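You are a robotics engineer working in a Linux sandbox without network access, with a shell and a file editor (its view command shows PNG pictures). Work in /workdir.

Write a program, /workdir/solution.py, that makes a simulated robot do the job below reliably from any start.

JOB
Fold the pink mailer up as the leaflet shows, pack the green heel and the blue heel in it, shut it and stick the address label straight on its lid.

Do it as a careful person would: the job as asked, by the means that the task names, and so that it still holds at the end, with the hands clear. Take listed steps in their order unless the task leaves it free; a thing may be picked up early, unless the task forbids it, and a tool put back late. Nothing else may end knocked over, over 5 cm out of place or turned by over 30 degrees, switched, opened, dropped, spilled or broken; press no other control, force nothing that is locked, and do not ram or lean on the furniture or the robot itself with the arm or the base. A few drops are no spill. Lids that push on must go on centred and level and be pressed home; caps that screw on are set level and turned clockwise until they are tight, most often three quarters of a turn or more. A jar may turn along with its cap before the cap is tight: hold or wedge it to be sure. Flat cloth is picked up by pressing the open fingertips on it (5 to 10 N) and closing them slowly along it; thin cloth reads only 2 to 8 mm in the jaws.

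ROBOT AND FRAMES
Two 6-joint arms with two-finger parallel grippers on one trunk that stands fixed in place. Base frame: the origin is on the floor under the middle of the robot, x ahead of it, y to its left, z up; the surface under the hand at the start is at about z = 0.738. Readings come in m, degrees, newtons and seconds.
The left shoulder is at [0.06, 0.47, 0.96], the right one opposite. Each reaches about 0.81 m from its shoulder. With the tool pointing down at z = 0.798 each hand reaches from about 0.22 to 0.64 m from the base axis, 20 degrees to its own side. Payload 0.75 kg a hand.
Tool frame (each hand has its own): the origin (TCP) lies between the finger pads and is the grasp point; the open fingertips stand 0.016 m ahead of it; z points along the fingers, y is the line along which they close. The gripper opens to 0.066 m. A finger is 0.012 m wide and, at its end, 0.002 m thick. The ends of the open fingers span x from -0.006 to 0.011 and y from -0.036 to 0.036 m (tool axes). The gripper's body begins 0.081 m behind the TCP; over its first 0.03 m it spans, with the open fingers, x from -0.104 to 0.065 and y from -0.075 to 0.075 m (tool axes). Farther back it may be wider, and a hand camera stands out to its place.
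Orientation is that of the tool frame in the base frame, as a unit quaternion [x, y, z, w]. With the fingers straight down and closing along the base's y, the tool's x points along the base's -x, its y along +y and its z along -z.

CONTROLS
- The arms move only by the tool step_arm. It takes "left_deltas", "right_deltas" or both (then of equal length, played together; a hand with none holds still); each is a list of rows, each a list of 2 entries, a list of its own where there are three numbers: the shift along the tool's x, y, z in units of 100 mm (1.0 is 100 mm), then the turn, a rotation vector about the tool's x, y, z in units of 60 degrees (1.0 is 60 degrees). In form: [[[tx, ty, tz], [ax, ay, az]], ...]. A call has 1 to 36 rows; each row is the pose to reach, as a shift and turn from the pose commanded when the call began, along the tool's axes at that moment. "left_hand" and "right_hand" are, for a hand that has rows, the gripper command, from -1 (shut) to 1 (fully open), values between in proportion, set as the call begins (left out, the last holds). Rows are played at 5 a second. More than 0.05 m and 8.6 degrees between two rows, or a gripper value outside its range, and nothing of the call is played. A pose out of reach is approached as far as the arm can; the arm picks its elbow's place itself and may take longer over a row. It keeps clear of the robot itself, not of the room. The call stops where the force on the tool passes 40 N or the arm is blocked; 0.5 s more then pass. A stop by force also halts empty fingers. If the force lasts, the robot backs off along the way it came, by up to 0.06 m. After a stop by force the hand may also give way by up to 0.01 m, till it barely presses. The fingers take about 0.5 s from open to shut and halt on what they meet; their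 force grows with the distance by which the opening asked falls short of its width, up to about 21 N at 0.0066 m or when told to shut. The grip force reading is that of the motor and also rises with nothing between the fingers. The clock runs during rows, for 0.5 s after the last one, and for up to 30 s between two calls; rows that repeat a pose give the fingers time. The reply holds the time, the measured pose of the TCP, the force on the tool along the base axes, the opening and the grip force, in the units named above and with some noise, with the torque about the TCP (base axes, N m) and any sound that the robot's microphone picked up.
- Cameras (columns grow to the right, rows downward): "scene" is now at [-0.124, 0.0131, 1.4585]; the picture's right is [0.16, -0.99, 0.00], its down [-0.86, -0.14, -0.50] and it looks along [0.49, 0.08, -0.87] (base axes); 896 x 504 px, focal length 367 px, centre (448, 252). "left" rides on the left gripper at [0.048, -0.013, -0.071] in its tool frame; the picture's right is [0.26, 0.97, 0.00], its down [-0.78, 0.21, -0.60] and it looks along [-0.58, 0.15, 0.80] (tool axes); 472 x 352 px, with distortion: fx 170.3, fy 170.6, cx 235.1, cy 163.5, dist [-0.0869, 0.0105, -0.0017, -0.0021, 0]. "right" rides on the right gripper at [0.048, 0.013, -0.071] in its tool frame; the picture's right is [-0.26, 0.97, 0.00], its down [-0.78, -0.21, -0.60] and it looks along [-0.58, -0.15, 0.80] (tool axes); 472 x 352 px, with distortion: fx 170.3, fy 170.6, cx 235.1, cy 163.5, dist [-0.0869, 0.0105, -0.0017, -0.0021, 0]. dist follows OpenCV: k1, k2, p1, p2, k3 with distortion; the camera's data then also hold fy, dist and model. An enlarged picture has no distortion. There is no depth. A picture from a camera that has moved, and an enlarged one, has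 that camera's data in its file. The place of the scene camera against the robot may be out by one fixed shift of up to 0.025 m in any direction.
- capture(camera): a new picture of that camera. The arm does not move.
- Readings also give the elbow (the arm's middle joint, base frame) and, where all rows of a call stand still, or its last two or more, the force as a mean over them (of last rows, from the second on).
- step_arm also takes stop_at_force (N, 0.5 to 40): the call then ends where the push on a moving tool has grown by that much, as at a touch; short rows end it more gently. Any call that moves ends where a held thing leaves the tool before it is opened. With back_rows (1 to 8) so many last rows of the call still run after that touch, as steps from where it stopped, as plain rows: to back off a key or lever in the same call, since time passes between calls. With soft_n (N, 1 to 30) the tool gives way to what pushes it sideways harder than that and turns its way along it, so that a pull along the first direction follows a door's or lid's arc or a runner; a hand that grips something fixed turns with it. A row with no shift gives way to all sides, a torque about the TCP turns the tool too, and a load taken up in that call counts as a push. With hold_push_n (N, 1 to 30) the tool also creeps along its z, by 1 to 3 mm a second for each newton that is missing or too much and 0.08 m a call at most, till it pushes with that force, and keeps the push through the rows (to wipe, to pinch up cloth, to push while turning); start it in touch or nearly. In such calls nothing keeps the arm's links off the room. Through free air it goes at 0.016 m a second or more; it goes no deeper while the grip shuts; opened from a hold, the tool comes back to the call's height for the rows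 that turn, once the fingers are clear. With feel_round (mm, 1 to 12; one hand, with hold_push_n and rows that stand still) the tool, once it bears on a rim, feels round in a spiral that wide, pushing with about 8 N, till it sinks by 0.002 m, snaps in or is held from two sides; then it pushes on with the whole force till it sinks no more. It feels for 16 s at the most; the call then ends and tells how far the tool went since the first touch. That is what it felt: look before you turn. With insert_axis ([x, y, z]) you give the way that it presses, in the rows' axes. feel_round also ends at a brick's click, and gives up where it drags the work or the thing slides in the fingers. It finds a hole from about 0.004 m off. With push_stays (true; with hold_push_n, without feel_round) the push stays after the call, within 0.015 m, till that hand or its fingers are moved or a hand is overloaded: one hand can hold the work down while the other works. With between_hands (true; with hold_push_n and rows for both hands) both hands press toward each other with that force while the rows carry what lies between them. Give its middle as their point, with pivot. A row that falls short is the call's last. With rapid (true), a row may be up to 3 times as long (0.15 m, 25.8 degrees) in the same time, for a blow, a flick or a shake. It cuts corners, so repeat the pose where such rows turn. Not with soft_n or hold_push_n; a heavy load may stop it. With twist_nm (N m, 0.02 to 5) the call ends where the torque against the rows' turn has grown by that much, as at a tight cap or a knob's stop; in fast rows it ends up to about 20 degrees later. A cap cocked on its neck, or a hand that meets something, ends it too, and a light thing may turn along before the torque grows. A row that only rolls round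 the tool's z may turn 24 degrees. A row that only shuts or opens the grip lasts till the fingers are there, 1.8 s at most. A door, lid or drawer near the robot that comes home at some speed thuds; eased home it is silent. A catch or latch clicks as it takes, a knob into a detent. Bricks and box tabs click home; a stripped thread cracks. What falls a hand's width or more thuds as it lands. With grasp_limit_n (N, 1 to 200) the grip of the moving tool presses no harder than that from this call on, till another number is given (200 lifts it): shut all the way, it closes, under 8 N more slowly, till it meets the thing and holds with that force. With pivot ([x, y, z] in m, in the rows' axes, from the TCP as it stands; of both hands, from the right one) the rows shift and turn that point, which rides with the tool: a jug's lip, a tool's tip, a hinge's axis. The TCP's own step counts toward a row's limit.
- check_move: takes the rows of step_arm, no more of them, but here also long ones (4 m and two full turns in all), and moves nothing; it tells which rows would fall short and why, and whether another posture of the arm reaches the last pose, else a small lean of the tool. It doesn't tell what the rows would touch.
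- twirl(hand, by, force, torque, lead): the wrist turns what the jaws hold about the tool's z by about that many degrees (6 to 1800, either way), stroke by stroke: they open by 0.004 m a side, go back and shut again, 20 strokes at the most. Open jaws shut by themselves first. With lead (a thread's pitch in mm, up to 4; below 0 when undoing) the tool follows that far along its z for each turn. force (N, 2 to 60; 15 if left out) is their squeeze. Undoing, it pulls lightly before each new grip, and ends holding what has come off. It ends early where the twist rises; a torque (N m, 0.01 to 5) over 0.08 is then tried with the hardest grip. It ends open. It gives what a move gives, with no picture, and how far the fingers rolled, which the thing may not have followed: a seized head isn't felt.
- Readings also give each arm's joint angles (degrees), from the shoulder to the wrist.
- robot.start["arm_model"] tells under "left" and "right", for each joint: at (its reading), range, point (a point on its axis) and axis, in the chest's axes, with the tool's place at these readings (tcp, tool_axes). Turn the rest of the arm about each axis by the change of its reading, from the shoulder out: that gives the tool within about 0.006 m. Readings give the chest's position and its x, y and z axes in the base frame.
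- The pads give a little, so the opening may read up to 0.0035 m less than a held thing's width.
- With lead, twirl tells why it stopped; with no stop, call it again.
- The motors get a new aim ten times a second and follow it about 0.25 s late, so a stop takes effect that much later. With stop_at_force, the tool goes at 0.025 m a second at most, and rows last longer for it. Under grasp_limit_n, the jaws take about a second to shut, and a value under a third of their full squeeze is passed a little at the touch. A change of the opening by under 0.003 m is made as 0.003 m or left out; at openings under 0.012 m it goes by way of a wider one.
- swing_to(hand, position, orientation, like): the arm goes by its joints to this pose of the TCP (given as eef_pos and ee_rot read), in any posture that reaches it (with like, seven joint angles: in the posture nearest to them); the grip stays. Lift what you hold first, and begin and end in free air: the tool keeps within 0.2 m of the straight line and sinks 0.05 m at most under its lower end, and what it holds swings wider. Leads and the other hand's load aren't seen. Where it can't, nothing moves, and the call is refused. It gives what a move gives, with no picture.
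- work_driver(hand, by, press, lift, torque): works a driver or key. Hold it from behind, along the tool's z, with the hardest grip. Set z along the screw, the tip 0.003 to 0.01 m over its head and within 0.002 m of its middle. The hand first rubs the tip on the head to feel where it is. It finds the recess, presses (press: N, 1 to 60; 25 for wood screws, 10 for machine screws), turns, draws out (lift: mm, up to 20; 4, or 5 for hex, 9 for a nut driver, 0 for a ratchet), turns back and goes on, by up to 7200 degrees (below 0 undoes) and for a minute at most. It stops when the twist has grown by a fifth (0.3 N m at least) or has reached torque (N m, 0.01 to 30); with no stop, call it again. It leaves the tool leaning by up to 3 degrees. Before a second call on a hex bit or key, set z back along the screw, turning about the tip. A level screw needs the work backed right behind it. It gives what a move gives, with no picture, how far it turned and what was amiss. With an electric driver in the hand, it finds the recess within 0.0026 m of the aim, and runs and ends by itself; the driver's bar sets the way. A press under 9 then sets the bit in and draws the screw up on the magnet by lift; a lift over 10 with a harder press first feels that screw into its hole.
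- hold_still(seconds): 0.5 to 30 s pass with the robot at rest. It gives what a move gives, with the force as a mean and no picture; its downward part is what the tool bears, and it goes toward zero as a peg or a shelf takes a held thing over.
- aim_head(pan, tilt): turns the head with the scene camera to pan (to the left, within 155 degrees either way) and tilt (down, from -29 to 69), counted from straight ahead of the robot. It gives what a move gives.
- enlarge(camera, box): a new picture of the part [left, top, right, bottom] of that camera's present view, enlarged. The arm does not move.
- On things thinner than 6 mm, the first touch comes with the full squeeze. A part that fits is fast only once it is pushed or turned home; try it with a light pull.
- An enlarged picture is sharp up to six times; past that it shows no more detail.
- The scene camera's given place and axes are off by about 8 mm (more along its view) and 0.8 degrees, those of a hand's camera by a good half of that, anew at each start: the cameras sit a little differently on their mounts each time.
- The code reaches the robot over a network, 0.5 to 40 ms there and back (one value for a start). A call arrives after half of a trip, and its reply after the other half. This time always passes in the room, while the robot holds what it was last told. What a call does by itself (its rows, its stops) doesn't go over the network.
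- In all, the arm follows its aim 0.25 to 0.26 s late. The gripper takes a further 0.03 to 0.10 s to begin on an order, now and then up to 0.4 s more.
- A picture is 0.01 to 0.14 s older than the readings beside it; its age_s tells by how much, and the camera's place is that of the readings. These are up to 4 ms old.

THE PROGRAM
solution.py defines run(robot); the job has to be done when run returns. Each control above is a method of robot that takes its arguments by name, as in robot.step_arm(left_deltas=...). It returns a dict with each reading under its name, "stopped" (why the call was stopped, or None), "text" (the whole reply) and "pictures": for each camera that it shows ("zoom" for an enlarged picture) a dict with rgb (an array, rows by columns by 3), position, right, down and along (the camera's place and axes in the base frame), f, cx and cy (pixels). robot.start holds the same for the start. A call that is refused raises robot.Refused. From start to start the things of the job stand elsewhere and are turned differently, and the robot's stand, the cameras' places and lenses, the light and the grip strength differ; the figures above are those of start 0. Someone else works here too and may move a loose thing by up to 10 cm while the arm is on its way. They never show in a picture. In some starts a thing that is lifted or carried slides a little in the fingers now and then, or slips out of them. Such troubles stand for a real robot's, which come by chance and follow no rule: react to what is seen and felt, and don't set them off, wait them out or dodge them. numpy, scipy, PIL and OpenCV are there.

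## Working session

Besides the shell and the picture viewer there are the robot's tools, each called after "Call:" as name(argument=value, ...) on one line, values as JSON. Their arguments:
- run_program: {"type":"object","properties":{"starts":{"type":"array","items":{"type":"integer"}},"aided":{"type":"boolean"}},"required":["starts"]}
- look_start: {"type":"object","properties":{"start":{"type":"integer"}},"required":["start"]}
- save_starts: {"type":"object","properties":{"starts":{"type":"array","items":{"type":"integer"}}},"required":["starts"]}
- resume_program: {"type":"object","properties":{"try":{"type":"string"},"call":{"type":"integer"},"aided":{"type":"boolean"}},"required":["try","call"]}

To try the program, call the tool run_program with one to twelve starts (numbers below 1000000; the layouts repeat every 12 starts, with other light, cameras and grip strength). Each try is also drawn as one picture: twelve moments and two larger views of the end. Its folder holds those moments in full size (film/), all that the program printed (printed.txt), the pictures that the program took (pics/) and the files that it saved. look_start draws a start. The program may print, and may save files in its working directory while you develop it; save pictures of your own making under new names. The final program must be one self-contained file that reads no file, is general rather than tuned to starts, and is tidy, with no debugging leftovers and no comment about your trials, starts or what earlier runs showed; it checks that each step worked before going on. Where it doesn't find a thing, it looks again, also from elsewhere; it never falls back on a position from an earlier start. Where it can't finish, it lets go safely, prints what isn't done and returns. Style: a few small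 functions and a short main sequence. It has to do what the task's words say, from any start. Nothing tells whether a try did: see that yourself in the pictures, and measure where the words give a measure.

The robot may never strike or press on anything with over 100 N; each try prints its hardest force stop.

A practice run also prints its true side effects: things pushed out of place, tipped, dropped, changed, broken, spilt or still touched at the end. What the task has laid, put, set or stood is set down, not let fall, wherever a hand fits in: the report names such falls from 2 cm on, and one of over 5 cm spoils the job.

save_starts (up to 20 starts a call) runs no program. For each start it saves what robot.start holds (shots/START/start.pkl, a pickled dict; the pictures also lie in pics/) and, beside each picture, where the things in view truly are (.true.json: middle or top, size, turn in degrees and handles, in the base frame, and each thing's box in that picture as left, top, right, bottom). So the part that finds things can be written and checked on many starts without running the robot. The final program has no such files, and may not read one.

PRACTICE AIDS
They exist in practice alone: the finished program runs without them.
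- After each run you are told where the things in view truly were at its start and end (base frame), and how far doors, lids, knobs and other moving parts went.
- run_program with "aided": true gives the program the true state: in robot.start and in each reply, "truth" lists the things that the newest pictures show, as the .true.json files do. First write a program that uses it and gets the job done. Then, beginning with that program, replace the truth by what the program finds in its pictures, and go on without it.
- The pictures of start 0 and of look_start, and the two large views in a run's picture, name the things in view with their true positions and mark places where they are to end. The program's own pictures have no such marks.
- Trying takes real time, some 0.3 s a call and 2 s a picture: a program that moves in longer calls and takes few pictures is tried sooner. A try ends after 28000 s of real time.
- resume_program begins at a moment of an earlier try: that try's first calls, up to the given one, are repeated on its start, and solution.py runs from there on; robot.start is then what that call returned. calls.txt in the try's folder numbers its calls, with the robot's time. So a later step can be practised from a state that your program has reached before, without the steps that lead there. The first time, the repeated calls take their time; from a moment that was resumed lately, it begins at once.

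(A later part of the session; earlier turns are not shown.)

```bash
cd /workdir; ls dev; wc -l dev/p*.py; ls runs | tail -12
```

```text
004_start16.pkl
004_start3.pkl
base0.py
build.py
clash.py
d_dev.py
data.py
dry.py
e0.py
e1.py
ed.py
flat.py
kin.py
lay.py
lib.py
mont.py
old
p1_math.py
p25_box.py
p2_rig.py
p3_see.py
p55_look.py
p5_moves.py
p6_job.py
plate.py
rect.py
s2.py
servo.py
show.sh
sum.py
t1.py
t2.py
t3.py
t4.py
t5.py
t6.py
tips.py
x_common.py
  143 dev/p1_math.py
   46 dev/p25_box.py
  199 dev/p2_rig.py
  281 dev/p3_see.py
   93 dev/p55_look.py
  493 dev/p5_moves.py
  318 dev/p6_job.py
   16 dev/plate.py
 1589 total
085_start11
086_start11
087_start11
088_start11
089_start0
089_start1
089_start2
089_start9
090_start12
090_start13
090_start4
090_start9
```

```bash
cd /workdir/dev; cat p1_math.py p2_rig.py
```

```text
from functools import partial
from itertools import product

import cv2
import numpy as np
from scipy.ndimage import map_coordinates
from scipy.optimize import least_squares
from scipy.spatial.transform import Rotation

inv, norm, rad, deg = np.linalg.inv, np.linalg.norm, np.radians, np.degrees


class Failed(Exception):
    """A step could not be done."""


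# ---------------------------------------------------------------- geometry

def vec(*a):
    return np.array(a, float)


def unit(v):
    return np.asarray(v, float) / norm(v)


def turn(rotvec):
    return cv2.Rodrigues(np.array(rotvec, float))[0]


def rx(a):
    c, s = np.cos(a), np.sin(a)
    return np.array([[1, 0, 0], [0, c, -s], [0, s, c]])


def ry(a):
    c, s = np.cos(a), np.sin(a)
    return np.array([[c, 0, s], [0, 1, 0], [-s, 0, c]])


def rz(a):
    c, s = np.cos(a), np.sin(a)
    return np.array([[c, -s, 0], [s, c, 0], [0, 0, 1]])


def rotvec(M):
    return Rotation.from_matrix(M).as_rotvec()


def pose(p=(0, 0, 0), M=np.eye(3)):
    T = np.eye(4)
    T[:3, :3], T[:3, 3] = M, p
    return T


def small(x):
    """The pose made of a shift and a rotation vector."""
    return pose(x[:3], turn(x[3:6]))


def apply(T, points):
    return points @ T[:3, :3].T + T[:3, 3]


def axes(z, y):
    """Tool axes with the fingers along z, closing as nearly as may be along y."""
    z = unit(z)
    y = unit(y - z * (z @ y))
    return np.column_stack([np.cross(y, z), y, z])


def blend(A, B, t):
    return pose(A[:3, 3] * (1 - t) + B[:3, 3] * t, A[:3, :3] @ turn(t * rotvec(A[:3, :3].T @ B[:3, :3])))


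def steps(A, B, step, degrees=6):
    angle = deg(norm(rotvec(A[:3, :3].T @ B[:3, :3])))
    return int(np.ceil(max(norm(A[:3, 3] - B[:3, 3]) / step, angle / degrees, 1)))


def line(A, B, step=0.03):
    n = steps(A, B, step)
    return [blend(A, B, (i + 1) / n) for i in range(n)]


# ---------------------------------------------------------------- arms

SIDE = {'left': -1, 'right': 1}
TOOL = np.array([[0, 0, 1], [0, 1, 0], [-1, 0, 0.]])
TIP = pose((0.0035, 0, 0.016))
LIMITS = rad([[-175, 175], [-104, 70], [26, 175], [-175, 175], [-105, 126], [-175, 175]])


def shoulder(side):
    return vec(0.06, -0.47 * side, 0.96)


def links(side, q):
    """The tool's pose, and a point and a direction of each joint's axis."""
    p, waist = shoulder(side), rz(side * q[0])
    upper = waist @ ry(q[1])
    fore = upper @ ry(q[2] - np.pi / 2)
    roll = fore @ rx(side * q[3])
    hand = roll @ ry(q[4])
    elbow = p + upper @ vec(0.06, 0, 0.3)
    wrist = elbow + 0.3 * fore[:, 0]
    T = pose(wrist + 0.2 * hand[:, 0], hand @ rx(side * q[5]) @ TOOL)
    return T, np.array([p, p, elbow, wrist, wrist, wrist]), np.array(
        [side * waist[:, 2], upper[:, 1], fore[:, 1], side * fore[:, 0], roll[:, 1], side * hand[:, 0]])


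def fk(side, q):
    return links(side, q)[0]


def ik(side, T, near):
    w = T[:3, 3] - 0.2 * T[:3, 2] - shoulder(side)
    a, bend = np.hypot(0.06, 0.3), np.arctan2(0.06, 0.3)
    d = np.clip(norm(w), 0.05, a + 0.2999)
    waist = np.arctan2(w[1], w[0])
    q1 = np.arctan2(np.hypot(w[0], w[1]), w[2]) - np.arccos((a * a + d * d - 0.09) / (2 * a * d)) - bend
    q2 = np.pi - np.arccos((a * a + 0.09 - d * d) / (0.6 * a)) + bend
    N = (rz(waist) @ ry(q1 + q2 - np.pi / 2)).T @ T[:3, :3] @ TOOL.T
    both = [vec(side * waist, q1, q2, side * np.arctan2(k * N[1, 0], -k * N[2, 0]),
                k * np.arccos(np.clip(N[0, 0], -1, 1)), side * np.arctan2(k * N[0, 1], k * N[0, 2])) for k in (1, -1)]
    return min(both, key=lambda q: abs(q[3] - near[3]) + abs(q[4] - near[4]))


def slack(q):
    """Degrees left to the nearest joint limit."""
    return deg(min((q - LIMITS[:, 0]).min(), (LIMITS[:, 1] - q).min()))


def jacobian(side, q):
    T, points, dirs = links(side, q)
    return np.cross(dirs, apply(T, TIP[:3, 3]) - points).T


def weight(side, q):
    """The torque of the arm's own weight at each joint."""
    T, points, dirs = links(side, q)
    masses = [(1, points[2], 0.7), (2, points[3], 0.7), (5, T[:3, 3] - 0.11 * T[:3, 2] - 0.01 * T[:3, 0], 0.7)]
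    return sum(np.cross(dirs, p - points)[:, 2] * -9.81 * m * (np.arange(6) <= last) for last, p, m in masses)


# How far each joint rests off its command: fixed sag, sag per load, friction, friction per load.
SERVO = rad([[0, 0.2, 0, 0, 0, 0], [0, 0.14, 0.12, 0.2, 0.2, 0], [0.17, 0.7, 0.4, 0.2, 0.25, 0.2], [0, 0.047, 0.04, 0, 0, 0]])
GIVE = rad([0.3, 0.14, 0.13, 1.15, 0.45, 0])


class Arm:
    """One arm: how its readings relate to the truth, and how it trails its command."""
    adrift = False

    def __init__(self, name):
        self.name, self.side = name, SIDE[name]
        self.error = np.zeros(18)
        self.servo = SERVO.copy()
        self.offset, self.push = np.zeros(3), np.zeros(3)
        self.command = self.goal = self.aim = self.q = self.width = None
        self.way = np.zeros(6)

    def base(self, error):
        return pose(shoulder(self.side)) @ small(error[6:12]) @ pose(-shoulder(self.side))

    def tool(self, q, error):
        return self.base(error) @ fk(self.side, q + error[:6])

    def tip(self, q=None):
        """The true pose of the point midway between the fingertips."""
        return self.tool(self.q if q is None else q, self.error) @ TIP

    def posture(self, tip):
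        """Joint angles for a tip pose, with the wrist the way round that leaves the most room."""
        T = inv(self.base(self.error)) @ tip @ inv(TIP)
        both = [ik(self.side, T, vec(0, 0, 0, 0, k * 9, 0)) - self.error[:6] for k in (1, -1)]
        return min(both, key=lambda q: abs(q[3]) + 0.3 * abs(q[5]) + 9 * (slack(np.r_[q[:2], 1, q[3:]]) < 12))

    def follow(self, tip, near):
        """The joints close to near that put the tip in place; its direction gives way at a limit or a straight wrist."""
        q, base = near.copy(), self.base(self.error)
        target = inv(base) @ tip
        for _ in range(12):
            T, points, dirs = links(self.side, q + self.error[:6])
            T = T @ TIP
            over = np.clip(q, LIMITS[:, 0] + 0.07, LIMITS[:, 1] - 0.07) - q
            J = np.vstack([np.cross(dirs, T[:3, 3] - points).T * 200, dirs.T, np.eye(6) * 0.08, np.diag(over != 0) * 3])
            e = np.r_[(target[:3, 3] - T[:3, 3]) * 200, rotvec(target[:3, :3] @ T[:3, :3].T), (near - q) * 0.08, over * 3]
            step = np.linalg.lstsq(J, e, rcond=None)[0]
            q += step * min(1, 0.3 / (abs(step).max() + 1e-9))
            if abs(step).max() < 2e-4:
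                break
        return q

    def order(self, q, way):
        """The pose to command so that the joints come to q, moving in the directions way."""
        return fk(self.side, q - (self.servo * self.loads(q, way)).sum(0) + GIVE * (self.push @ jacobian(self.side, q)))

    def loads(self, q, way):
        torque = weight(self.side, q)
        return np.array([np.ones(6), torque, -way, -way * abs(torque)])

    def rows(self, commands):
        moves = [inv(self.command) @ T for T in commands]
        self.command = commands[-1]
        return [[(D[:3, 3] * 10).tolist(), (rotvec(D[:3, :3]) * 3 / np.pi).tolist()] for D in moves]


class Rig:
    """The robot, moved by true fingertip poses."""

    def __init__(self, robot):
        self.robot = robot
        self.left, self.right = Arm('left'), Arm('right')
        self.arms = (self.left, self.right)
        self.sizes = {name: picture['rgb'].shape[1::-1] for name, picture in robot.start.get('pictures', {}).items()}
        self.clicks, self.angles, self.eye, self.backdrop, self.box = 0, {}, None, None, None
        self.note(robot.start)

    def note(self, reply):
        self.reply = reply
        self.clicks += reply['text'].count('click')
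        for arm in self.arms:
            if arm.name + '_eef_pos' in reply:
                read = np.delete(rad(reply[arm.name + '_joint angles']), 2)
                M = Rotation.from_quat(reply[arm.name + '_ee_rot']).as_matrix()
                arm.q = ik(arm.side, pose(reply[arm.name + '_eef_pos'], M), read)
                arm.width, arm.squeeze = reply[arm.name + '_width'], reply[arm.name + '_grip_force']
                arm.force = vec(*reply[arm.name + '_ft_force'])
        return reply

    def swing(self, arm, q):
        arm.command, arm.aim, arm.goal = arm.order(q, np.zeros(6)), q, arm.tip(q)
        arm.offset, arm.adrift = np.zeros(3), False
        self.note(self.robot.swing_to(
            hand=arm.name, position=arm.command[:3, 3].tolist(), like=np.insert(deg(q), 2, 0).tolist(),
            orientation=Rotation.from_matrix(arm.command[:3, :3]).as_quat().tolist()))

    def send(self, plans, grips=None, force=200):
        """Plays joint paths, {arm: (joints, ways)}, of equal length."""
        orders = {arm: [arm.command] for arm in plans}
        for row in zip(*([arm.order(*step) for step in zip(*plan)] for arm, plan in plans.items())):
            n = max(steps(done[-1], T, 0.045, 8) for done, T in zip(orders.values(), row))
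            for done, T in zip(orders.values(), row):
                done += [blend(done[-1], T, (i + 1) / n) for i in range(n)]
        for i in range(1, len(done), 36):
            call = {arm.name + '_deltas': arm.rows(done[i:i + 36]) for arm, done in orders.items()}
            call.update({arm.name + '_hand': float(np.clip(w / 0.033 - 1, -1, 1)) for arm, w in (grips or {}).items()})
            reply = self.note(self.robot.step_arm(**call, **({'grasp_limit_n': force} if grips else {})))
            self.trace(plans, reply)
            if reply['stopped'] or 'out of reach' in reply['text']:
                for arm in self.arms:
                    arm.command, arm.adrift = fk(arm.side, arm.q), True
                if 'left the tool' in reply['text'] and all(norm(self.miss(arm)) < 0.03 for arm in plans):
                    return self.send({arm: ([arm.aim] * 2, [arm.way] * 2) for arm in self.arms})
                self.halt()
                raise Failed(reply['stopped'] or 'a pose was out of reach')

    def halt(self):
        """Gives up the moves that were under way."""
        for arm in self.arms:
            arm.command, arm.aim, arm.goal, arm.adrift = fk(arm.side, arm.q), arm.q, arm.tip(), True
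            arm.push, arm.offset = np.zeros(3), np.zeros(3)

    def trace(self, plans, reply):
        pass

    def play(self, paths, grips=None, rest=1, spare=12):
        """Runs the tips along paths, {arm: poses}; a hand may be turned off its pose by spare degrees."""
        routes = {}
        for arm, path in paths.items():
            routes[arm] = [arm.aim]
            for T in path:
                q = arm.follow(pose(arm.offset) @ T, routes[arm][-1])
                if slack(q) < -2 or norm(rotvec(arm.tip(q)[:3, :3].T @ T[:3, :3])) > rad(spare):
                    raise Failed(f'the {arm.name} hand cannot reach {T[:3, 3].round(3)} {deg(q).round()}')
                routes[arm].append(q)
            arm.goal = path[-1]
        self.run({arm: route[1:] for arm, route in routes.items()}, grips, rest)

    def run(self, routes, grips=None, rest=1):
        count, plans = max(map(len, routes.values())) + rest, {}
        for arm, route in routes.items():
            joints, ways = route + route[-1:] * (count - len(route)), []
            for q in joints:
                arm.way, arm.aim = np.clip(arm.way + (q - arm.aim) / rad(0.05), -1, 1), q
                ways.append(arm.way)
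            plans[arm] = (joints, ways)
        self.send(plans, grips)

    def travel(self, arm, T, grip=None):
        """A free move, even in the joints."""
        arm.offset = np.zeros(3)
        if arm.adrift:
            self.swing(arm, arm.aim)
        q = arm.follow(T, arm.posture(T))
        n = int(max(steps(arm.goal, T, 0.028), deg(abs(q - arm.aim).max()) / 6) * 1.2) + 1
        arm.goal = T
        self.run({arm: list(np.linspace(arm.aim, q, n + 1)[1:])}, None if grip is None else {arm: grip})

    def go(self, arm, *poses, step=0.03, grip=None, rest=1, spare=12):
        path = [arm.goal]
        for T in poses:
            path += line(path[-1], T, step)
        self.play({arm: path[1:]}, None if grip is None else {arm: grip}, rest, spare)

    def grip(self, arm, width, rows=4, force=200):
        self.send({arm: ([arm.aim] * rows, [arm.way] * rows)}, {arm: width}, force)

    def other(self, arm):
        return self.left if arm is self.right else self.right

    def fingertip(self, arm, finger=0):
        return apply(inv(self.box) @ arm.tip(), vec(0, finger * arm.width / 2, 0)) * 1000

    def miss(self, arm):
        return arm.tip()[:3, 3] - arm.goal[:3, 3]

    def settle(self, arm, within=0.0008):
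        """Takes out what friction has left of the way, in free air."""
        for _ in range(4):
            if norm(self.miss(arm)) < within:
                break
            arm.offset = arm.offset - 0.8 * self.miss(arm)
            self.play({arm: [arm.goal]})

    def picture(self, camera, box):
        self.reply = self.robot.enlarge(camera=camera, box=[int(b) for b in box])
        return View(self.reply['pictures']['zoom'])

    def scene(self, points):
        """An enlarged scene picture that takes in these points."""
        pixels = np.clip(self.eye.project(points), 0, self.sizes['scene'])
        view = self.picture('scene', (*pixels.min(0), *pixels.max(0)))
        view.camera = self.eye.camera
        return view

    def from_hand(self, arm):
        view = self.picture(arm.name, (0, 0, *self.sizes[arm.name]))
        view.mount = inv(fk(arm.side, arm.q)) @ view.camera
        view.camera = arm.tool(arm.q, arm.error) @ small(arm.error[12:]) @ view.mount
        return view
```

```bash
cd /workdir/dev; cat p6_job.py | head -330
```

```text
# ---------------------------------------------------------------- folding

def station(rig, x, y):
    return flat_pose(x, y, -np.pi / 2, rig.box[2, 3])


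def near(A, B, mm=8, degrees=4):
    return norm((A - B)[:2, 3]) < mm / 1000 and abs(yaw_of(inv(A) @ B)) < rad(degrees)


def lift_tuck(rig):
    hold(rig, rig.right, 26, 126, 36, 30)
    prise(rig, rig.left, vec(16, 220, 0), Y, 54, -Y, 45, 10)


def crack_walls(rig):
    """With the tuck flap as a handle, bends the back wall up, then tips the floor up against the front wall."""
    left, right = rig.arms
    if rig.angles.get(BACK, 0) < 35:
        hold(rig, right, 141, 36, 30, 24, 30)
        grip_tuck(rig)
        carry_tuck(rig, [(0, 5, 73), (0, 15, 66), (0, 30, 55), (0, 45, 42), (0, 62, 30), (0, 75, 20), (0, 90, 10), (0, 105, 0),
                         (0, 120, -10), (0, 134, -20), (0, 110, 5), (0, 90, 20), (0, 75, 30), (0, 64, 33)])
        leave(rig, right)
    else:
        T = tuck_pose(rig, 0, rig.angles[BACK], 15)
        come(rig, left, T @ pose((0, 0, -0.07)), OPEN)
        rig.go(left, T @ pose((0, 0, -0.07)), T)
        pinch(rig, left)
    rig.box = station(rig, 0.356, 0.175)
    carry_tuck(rig, [(0, 60, 33)])
    look(rig, {BACK: 56})
    hold(rig, right, 60, -76, 28, 26, 24)
    carry_tuck(rig, [(10, 62, 30), (20, 62, 25), (35, 62, 15), (54, 62, 5), (35, 62, 15), (20, 62, 25)])
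    lift_off(rig, right, 50)
    carry_tuck(rig, [(10, 62, 35), (0, 62, 45)])
    leave(rig, right)
    rig.grip(left, OPEN / 1000)
    rig.go(left, up(left.goal, 50))


def hold_side(rig, arm):
    hold(rig, arm, arm.side * 168, 0, 18, 30)


def raise_back(rig):
    hold_side(rig, rig.right)
    flatten_back(rig)


def turn_back_ear(rig, arm):
    hold_side(rig, rig.other(arm))
    if rig.angles[BACK] < 82:
        right_back(rig, arm)
    fold_back_ear(rig, arm)


def raise_front(rig):
    hold_side(rig, rig.right)
    flatten_front(rig)


def turn_front_ear(rig, arm):
    hold_side(rig, rig.other(arm))
    fold_front_ear(rig, arm)
    let_go(rig, arm)


def grip_tray(rig, arm):
    """The left hand takes the front wall, the right one the finished right wall."""
    T = hand(rig.box, (-40, -52, 33), (-16, -3), -Y) if arm is rig.left else hand(rig.box, (85, -15, 14), (0, 0), X)
    come(rig, arm, T, 36)
    rig.go(arm, up(T, 70))
    rig.go(arm, T, step=0.015)
    pinch(rig, arm)


def shut_side(rig, arm):
    holder, place = rig.other(arm), station(rig, *((0.335, 0.115) if arm is rig.right else (0.395, 0.085)))
    grip_tray(rig, holder)
    if rig.angles.get(('outer', arm.side), 0) < 20:
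        start_side(rig, arm, station(rig, 0.36, 0.19) if arm is rig.right else place)
    if rig.box is not place:
        carry_tray(rig, holder, up(rig.box, 12))
        set_down(rig, holder, place)
    if arm is rig.right:
        right_back(rig, arm)
    rig.go(arm, aside(rig, arm, arm.goal))
    look(rig, {('outer', arm.side): 35, BACK: 88})
    fold_side(rig, arm)
    seat_side(rig, arm)
    leave(rig, arm)


# ---------------------------------------------------------------- heels

PARKING = [(0.36, 0.5), (0.46, 0.5), (0.5, 0.41), (0.28, 0.51)]


def find_heel(rig, colour):
    return seek(rig, rig.left, f'the {colour} heel', partial(heels_in, colour=colour, table=rig.box[2, 3]))


def heel_grasp(arm, heel):
    """The handiest grasp, across the heel's width if the gripper then clears the robot, the leaflet and the wall."""
    def cost(T):
        rail, block = apply(T, np.array([(0, -0.08, -0.1), (0, 0.08, -0.1)])), apply(T, vec(-0.11, 0, -0.12))
        x, y, _ = np.vstack([rail, block]).max(0)
        cramped = max(0, 0.2 - rail[:, 0].min()) + max(0, x - 0.58) + max(0, y - 0.6)
        return 200 * cramped + 3 * abs(T[:3, 1] @ heel[:3, 0]) + abs(arm.posture(T)[5] + 1)
    return min((hand(heel @ pose(M=rz(k * np.pi / 2)), (0, 0, 7), (0, -7), X) for k in range(4)), key=cost)


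def take_heel(rig, colour):
    arm, heel = rig.left, find_heel(rig, colour)
    for _ in range(4):
        rig.travel(arm, up(heel_grasp(arm, heel), 110), OPEN / 1000)
        rig.go(arm, up(arm.goal, -65), rest=2)
        seen = heels_in(rig.from_hand(arm), colour, rig.box[2, 3])
        rig.mark(f'heel seen {[np.round((T - heel)[:2, 3] * 1000) for T in seen]}')
        if seen and near(seen[0], heel, 12, 360):
            break
        rig.travel(arm, rest_pose(arm))
        heel = find_heel(rig, colour)
    grasp = heel_grasp(arm, seen[0] if seen else heel)
    rig.travel(arm, up(grasp, 25))
    rig.settle(arm, 0.0015)
    rig.go(arm, grasp, step=0.008)
    pinch(rig, arm, 40)
    rig.go(arm, up(grasp, 30), step=0.01)


def put_heel(rig, T):
    """Lowers the heel until it rests on something, and lets it go."""
    arm = rig.left
    for height in (22, 13, 6, 0):
        rig.go(arm, up(T, height), step=0.01 if height > 20 else 0.004)
        if rig.miss(arm)[2] > 0.004:
            break
    rig.mark('placed', arm)
    rig.grip(arm, arm.width + 0.009)
    rig.go(arm, up(T, 40), step=0.015)


def in_the_way(rig, colour):
    x, y, _ = find_heel(rig, colour)[:3, 3]
    return not (y > 0.47 or (y > 0.38 and x > 0.48))


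def park_heel(rig, colour):
    other = [T for name in COLOURS if name != colour for T in heels_in(rig.scene(TABLE), name, rig.box[2, 3])]
    spot = next(p for p in PARKING if all(norm(T[:2, 3] - p) > 0.085 for T in other))
    take_heel(rig, colour)
    T = heel_grasp(rig.left, flat_pose(*spot, 0, rig.box[2, 3]))
    rig.travel(rig.left, up(T, 40))
    put_heel(rig, T)
    rig.travel(rig.left, rest_pose(rig.left))


def pack_heel(rig, colour, x):
    arm = rig.left
    take_heel(rig, colour)
    T = hand(rig.box, (x, -5, 10), (0, -7), X)
    over = pose(-0.008 * rig.box[:3, 1]) @ up(T, 80)
    outside = pose(aside(rig, arm, over)[:3, 3] - 0.06 * Z, rz(rad(25)) @ over[:3, :3])
    rig.travel(arm, up(outside, -45))
    rig.go(arm, outside, over, up(T, 40))
    put_heel(rig, T)
    rig.go(arm, over, outside)
    rig.travel(arm, rest_pose(arm))


def packed(rig, colour):
    view = rig.scene(region(rig.box, (-100, 100), (-60, 60), (0, 60)))
    points = view.on_level(np.argwhere(coloured(view, colour))[:, ::-1], rig.box[2, 3] + 0.022)
    inside = (abs(apply(inv(rig.box), points)[:, :2]) < (0.079, 0.052)).all(1).sum()
    return inside * (norm((view.camera - rig.box)[:3, 3]) * 1000 / view.f) ** 2 > 400


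# ---------------------------------------------------------------- the label

def corner(label, bend, back=0):
    """The pinch on the label's near right corner, bent up by so many degrees."""
    M = axes(vec(-sd(35), cd(35), 0), -Z)
    return label @ pose((0, -0.0117, 0), rx(rad(-bend))) @ pose((vec(30, -10, 0) - back * M[:, 2]) / 1000, M)


def label_place(rig):
    return rig.box @ pose((0.012, 0, 0.0625), rx(rad(2)))


def peel_label(rig):
    arm, find = rig.right, partial(labels_in, z=rig.box[2, 3] + 0.0755)
    rig.travel(arm, rest_pose(arm))
    label = seek(rig, arm, 'the label', find)
    rig.travel(arm, up(corner(label, 30, 40), 90), 0.024)
    rig.go(arm, up(corner(label, 30, 40), 20))
    seen = next(find(rig.scene(TABLE)), label)
    rig.mark(f'label seen {seen is not label and np.round((seen - label)[:2, 3] * 1000)}')
    if not near(seen, label):
        raise Failed('the label has been moved')
    rig.go(arm, corner(label, 30, 30))
    rig.settle(arm, 0.001)
    rig.go(arm, up(corner(label, 30), -2), step=0.006)
    rig.settle(arm, 0.001)
    rig.go(arm, corner(label, 30), grip=0, rest=3)
    for x, z in ((-2, 8), (-5, 18), (-5, 70)):
        rig.go(arm, corner(label @ pose((x / 1000, 0, z / 1000)), 30), step=0.005)
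        rig.mark('peel', arm)
        if rig.miss(arm)[2] < -0.012:
            rig.go(arm, corner(label, 30), corner(label, 30, 40), grip=0.024, step=0.004)
            raise Failed('the label does not peel')


def dab(rig, arm, x, y, width):
    T = hand(label_place(rig), (x, y, 3), (35 * arm.side, 0), Y)
    arm.push = np.zeros(3)
    rig.go(arm, up(arm.goal, 10), up(T, 14), up(T, 6), grip=width / 1000, step=0.012, rest=0)
    arm.push = -8 * Z
    rig.go(arm, T, step=0.003, rest=3)
    rig.mark('dab', arm)


def label_on_lid(rig, height=0):
    place = label_place(rig)
    found = labels_in(rig.scene(region(place, (-90, 80), (-55, 55), (0, 10))), place[2, 3] + height / 1000)
    return next((T for T in found if near(T, place, 25, 30)), None)


def stick_label(rig):
    left, right = rig.arms
    peel_label(rig)

    def held(place, tilt, height=0):
        return corner(up(place, height) @ pose((0, 0.035, 0), rx(rad(-tilt))) @ pose((0, -0.035, 0)), 34 - tilt)
    place = up(label_place(rig), 2)
    rig.go(right, held(place, 34, 60), held(place, 34, 20))
    rig.go(right, *[held(place, tilt) for tilt in (34, 18, 4)], step=0.005)
    rig.settle(right)
    seen = label_on_lid(rig, 6)
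    rig.mark(f'laid {seen is not None and (np.round((seen - place)[:2, 3] * 1000), deg(yaw_of(inv(place) @ seen)))}', right)
    if seen is not None and not near(seen, place, 5, 3):
        rig.go(right, flat_pose(*place[:2, 3], yaw_of(place), seen[2, 3]) @ inv(seen) @ right.goal, step=0.004)
    come(rig, left, hand(place, (0, 0, 0), (-35, 0), Y), 24)
    rig.go(left, hand(place, (-30, 12, 40), (-35, 0), Y))
    for x, y, width in ((-8, 12, 24), (-28, 0, 46), (-28, 0, 0), (0, 12, 24)):
        dab(rig, left, x, y, width)
    rig.go(right, right.goal @ pose((0, -0.004, 0)), grip=0.008, rest=3)
    rig.go(right, right.goal @ pose((0, 0, -0.035)), step=0.003)
    leave(rig, right)
    for x, y, width in ((28, 12, 24), (0, -23, 10), (28, -23, 10)):
        dab(rig, left, x, y, width)


# ---------------------------------------------------------------- the job

TRIES = 2


def attempt(rig, what, step, done=None, expected={}, spare=18, tries=TRIES):
    """Runs a step until a look shows it done: by default, till the expected creases are within spare degrees."""
    for _ in range(tries):
        try:
            step(rig)
        except (Failed, rig.robot.Refused) as trouble:
            print(f'{what}: {trouble}')
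            rig.halt()
        for arm in rig.arms:
            leave(rig, arm)
        look(rig, expected)
        if done() if done else all(rig.angles[name] > angle - spare for name, angle in expected.items()):
            return rig.passed(what)
        rig.again(what)
    raise Failed(what)


def bring(rig, x, y, step, mm, degrees):
    place = station(rig, x, y)
    if not near(rig.box, place, mm, degrees):
        attempt(rig, 'placing the mailer', partial(step, target=place), lambda: near(rig.box, place, mm, degrees), tries=9)


def prepare(rig):
    survey(rig, np.random.default_rng(1))
    rig.passed('survey')


def clear_table(rig):
    for colour in COLOURS:
        if in_the_way(rig, colour):
            attempt(rig, f'moving the {colour} heel aside', partial(park_heel, colour=colour), lambda: not in_the_way(rig, colour))
    look(rig)


def job(rig):
    yield prepare,
    yield clear_table,
    yield bring, 0.245, 0.13, place_blank, 8, 4
    yield attempt, 'lifting the tuck flap', lift_tuck, None, {TUCK: 17}, 7
    yield attempt, 'creasing the walls', crack_walls, None, {FRONT: 18, BACK: 55}, 8
    yield bring, 0.366, 0.168, partial(drag, spot=(0, -20, 3.5)), 7, 15
    yield attempt, 'the back wall', raise_back, None, {BACK: 87, ('back ear', -1): -12, ('back ear', 1): -12}, 14
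    for arm in rig.arms:
        yield attempt, f'the {arm.name} back ear', partial(turn_back_ear, arm=arm), None, {('back ear', arm.side): 80, BACK: 70}
    yield attempt, 'the front wall', raise_front, None, {FRONT: 82, ('front ear', -1): -8, ('front ear', 1): -8}, 12
    for arm in rig.arms[::-1]:
        yield attempt, f'the {arm.name} front ear', partial(turn_front_ear, arm=arm), None, {('front ear', arm.side): 90}, 25
    for arm in rig.arms[::-1]:
        yield attempt, f'the {arm.name} side', partial(shut_side, arm=arm), None, {(kind, arm.side): 90 for kind in ('outer', 'top', 'inner')}
        rig.angles.update({(kind, arm.side): 90 for kind in list(SIDE_PANELS)[:5] if rig.angles.get(('inner', arm.side), 0) > 70})
    for colour, x in zip(COLOURS, (28, -28)):
        yield attempt, f'packing the {colour} heel', partial(pack_heel, colour=colour, x=x), partial(packed, rig, colour)
    yield attempt, "the lid's wings", tuck_wings, None, {LID: 46, TUCK: 15, ('wing', -1): 85, ('wing', 1): 85}
    yield attempt, 'shutting the lid', shut_lid, None, {LID: 91, TUCK: 89}, 8
    yield bring, 0.405, 0.085, partial(drag, spot=(0, 0, 62.5)), 15, 25
    yield attempt, 'the label', stick_label, lambda: label_on_lid(rig) is not None
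```

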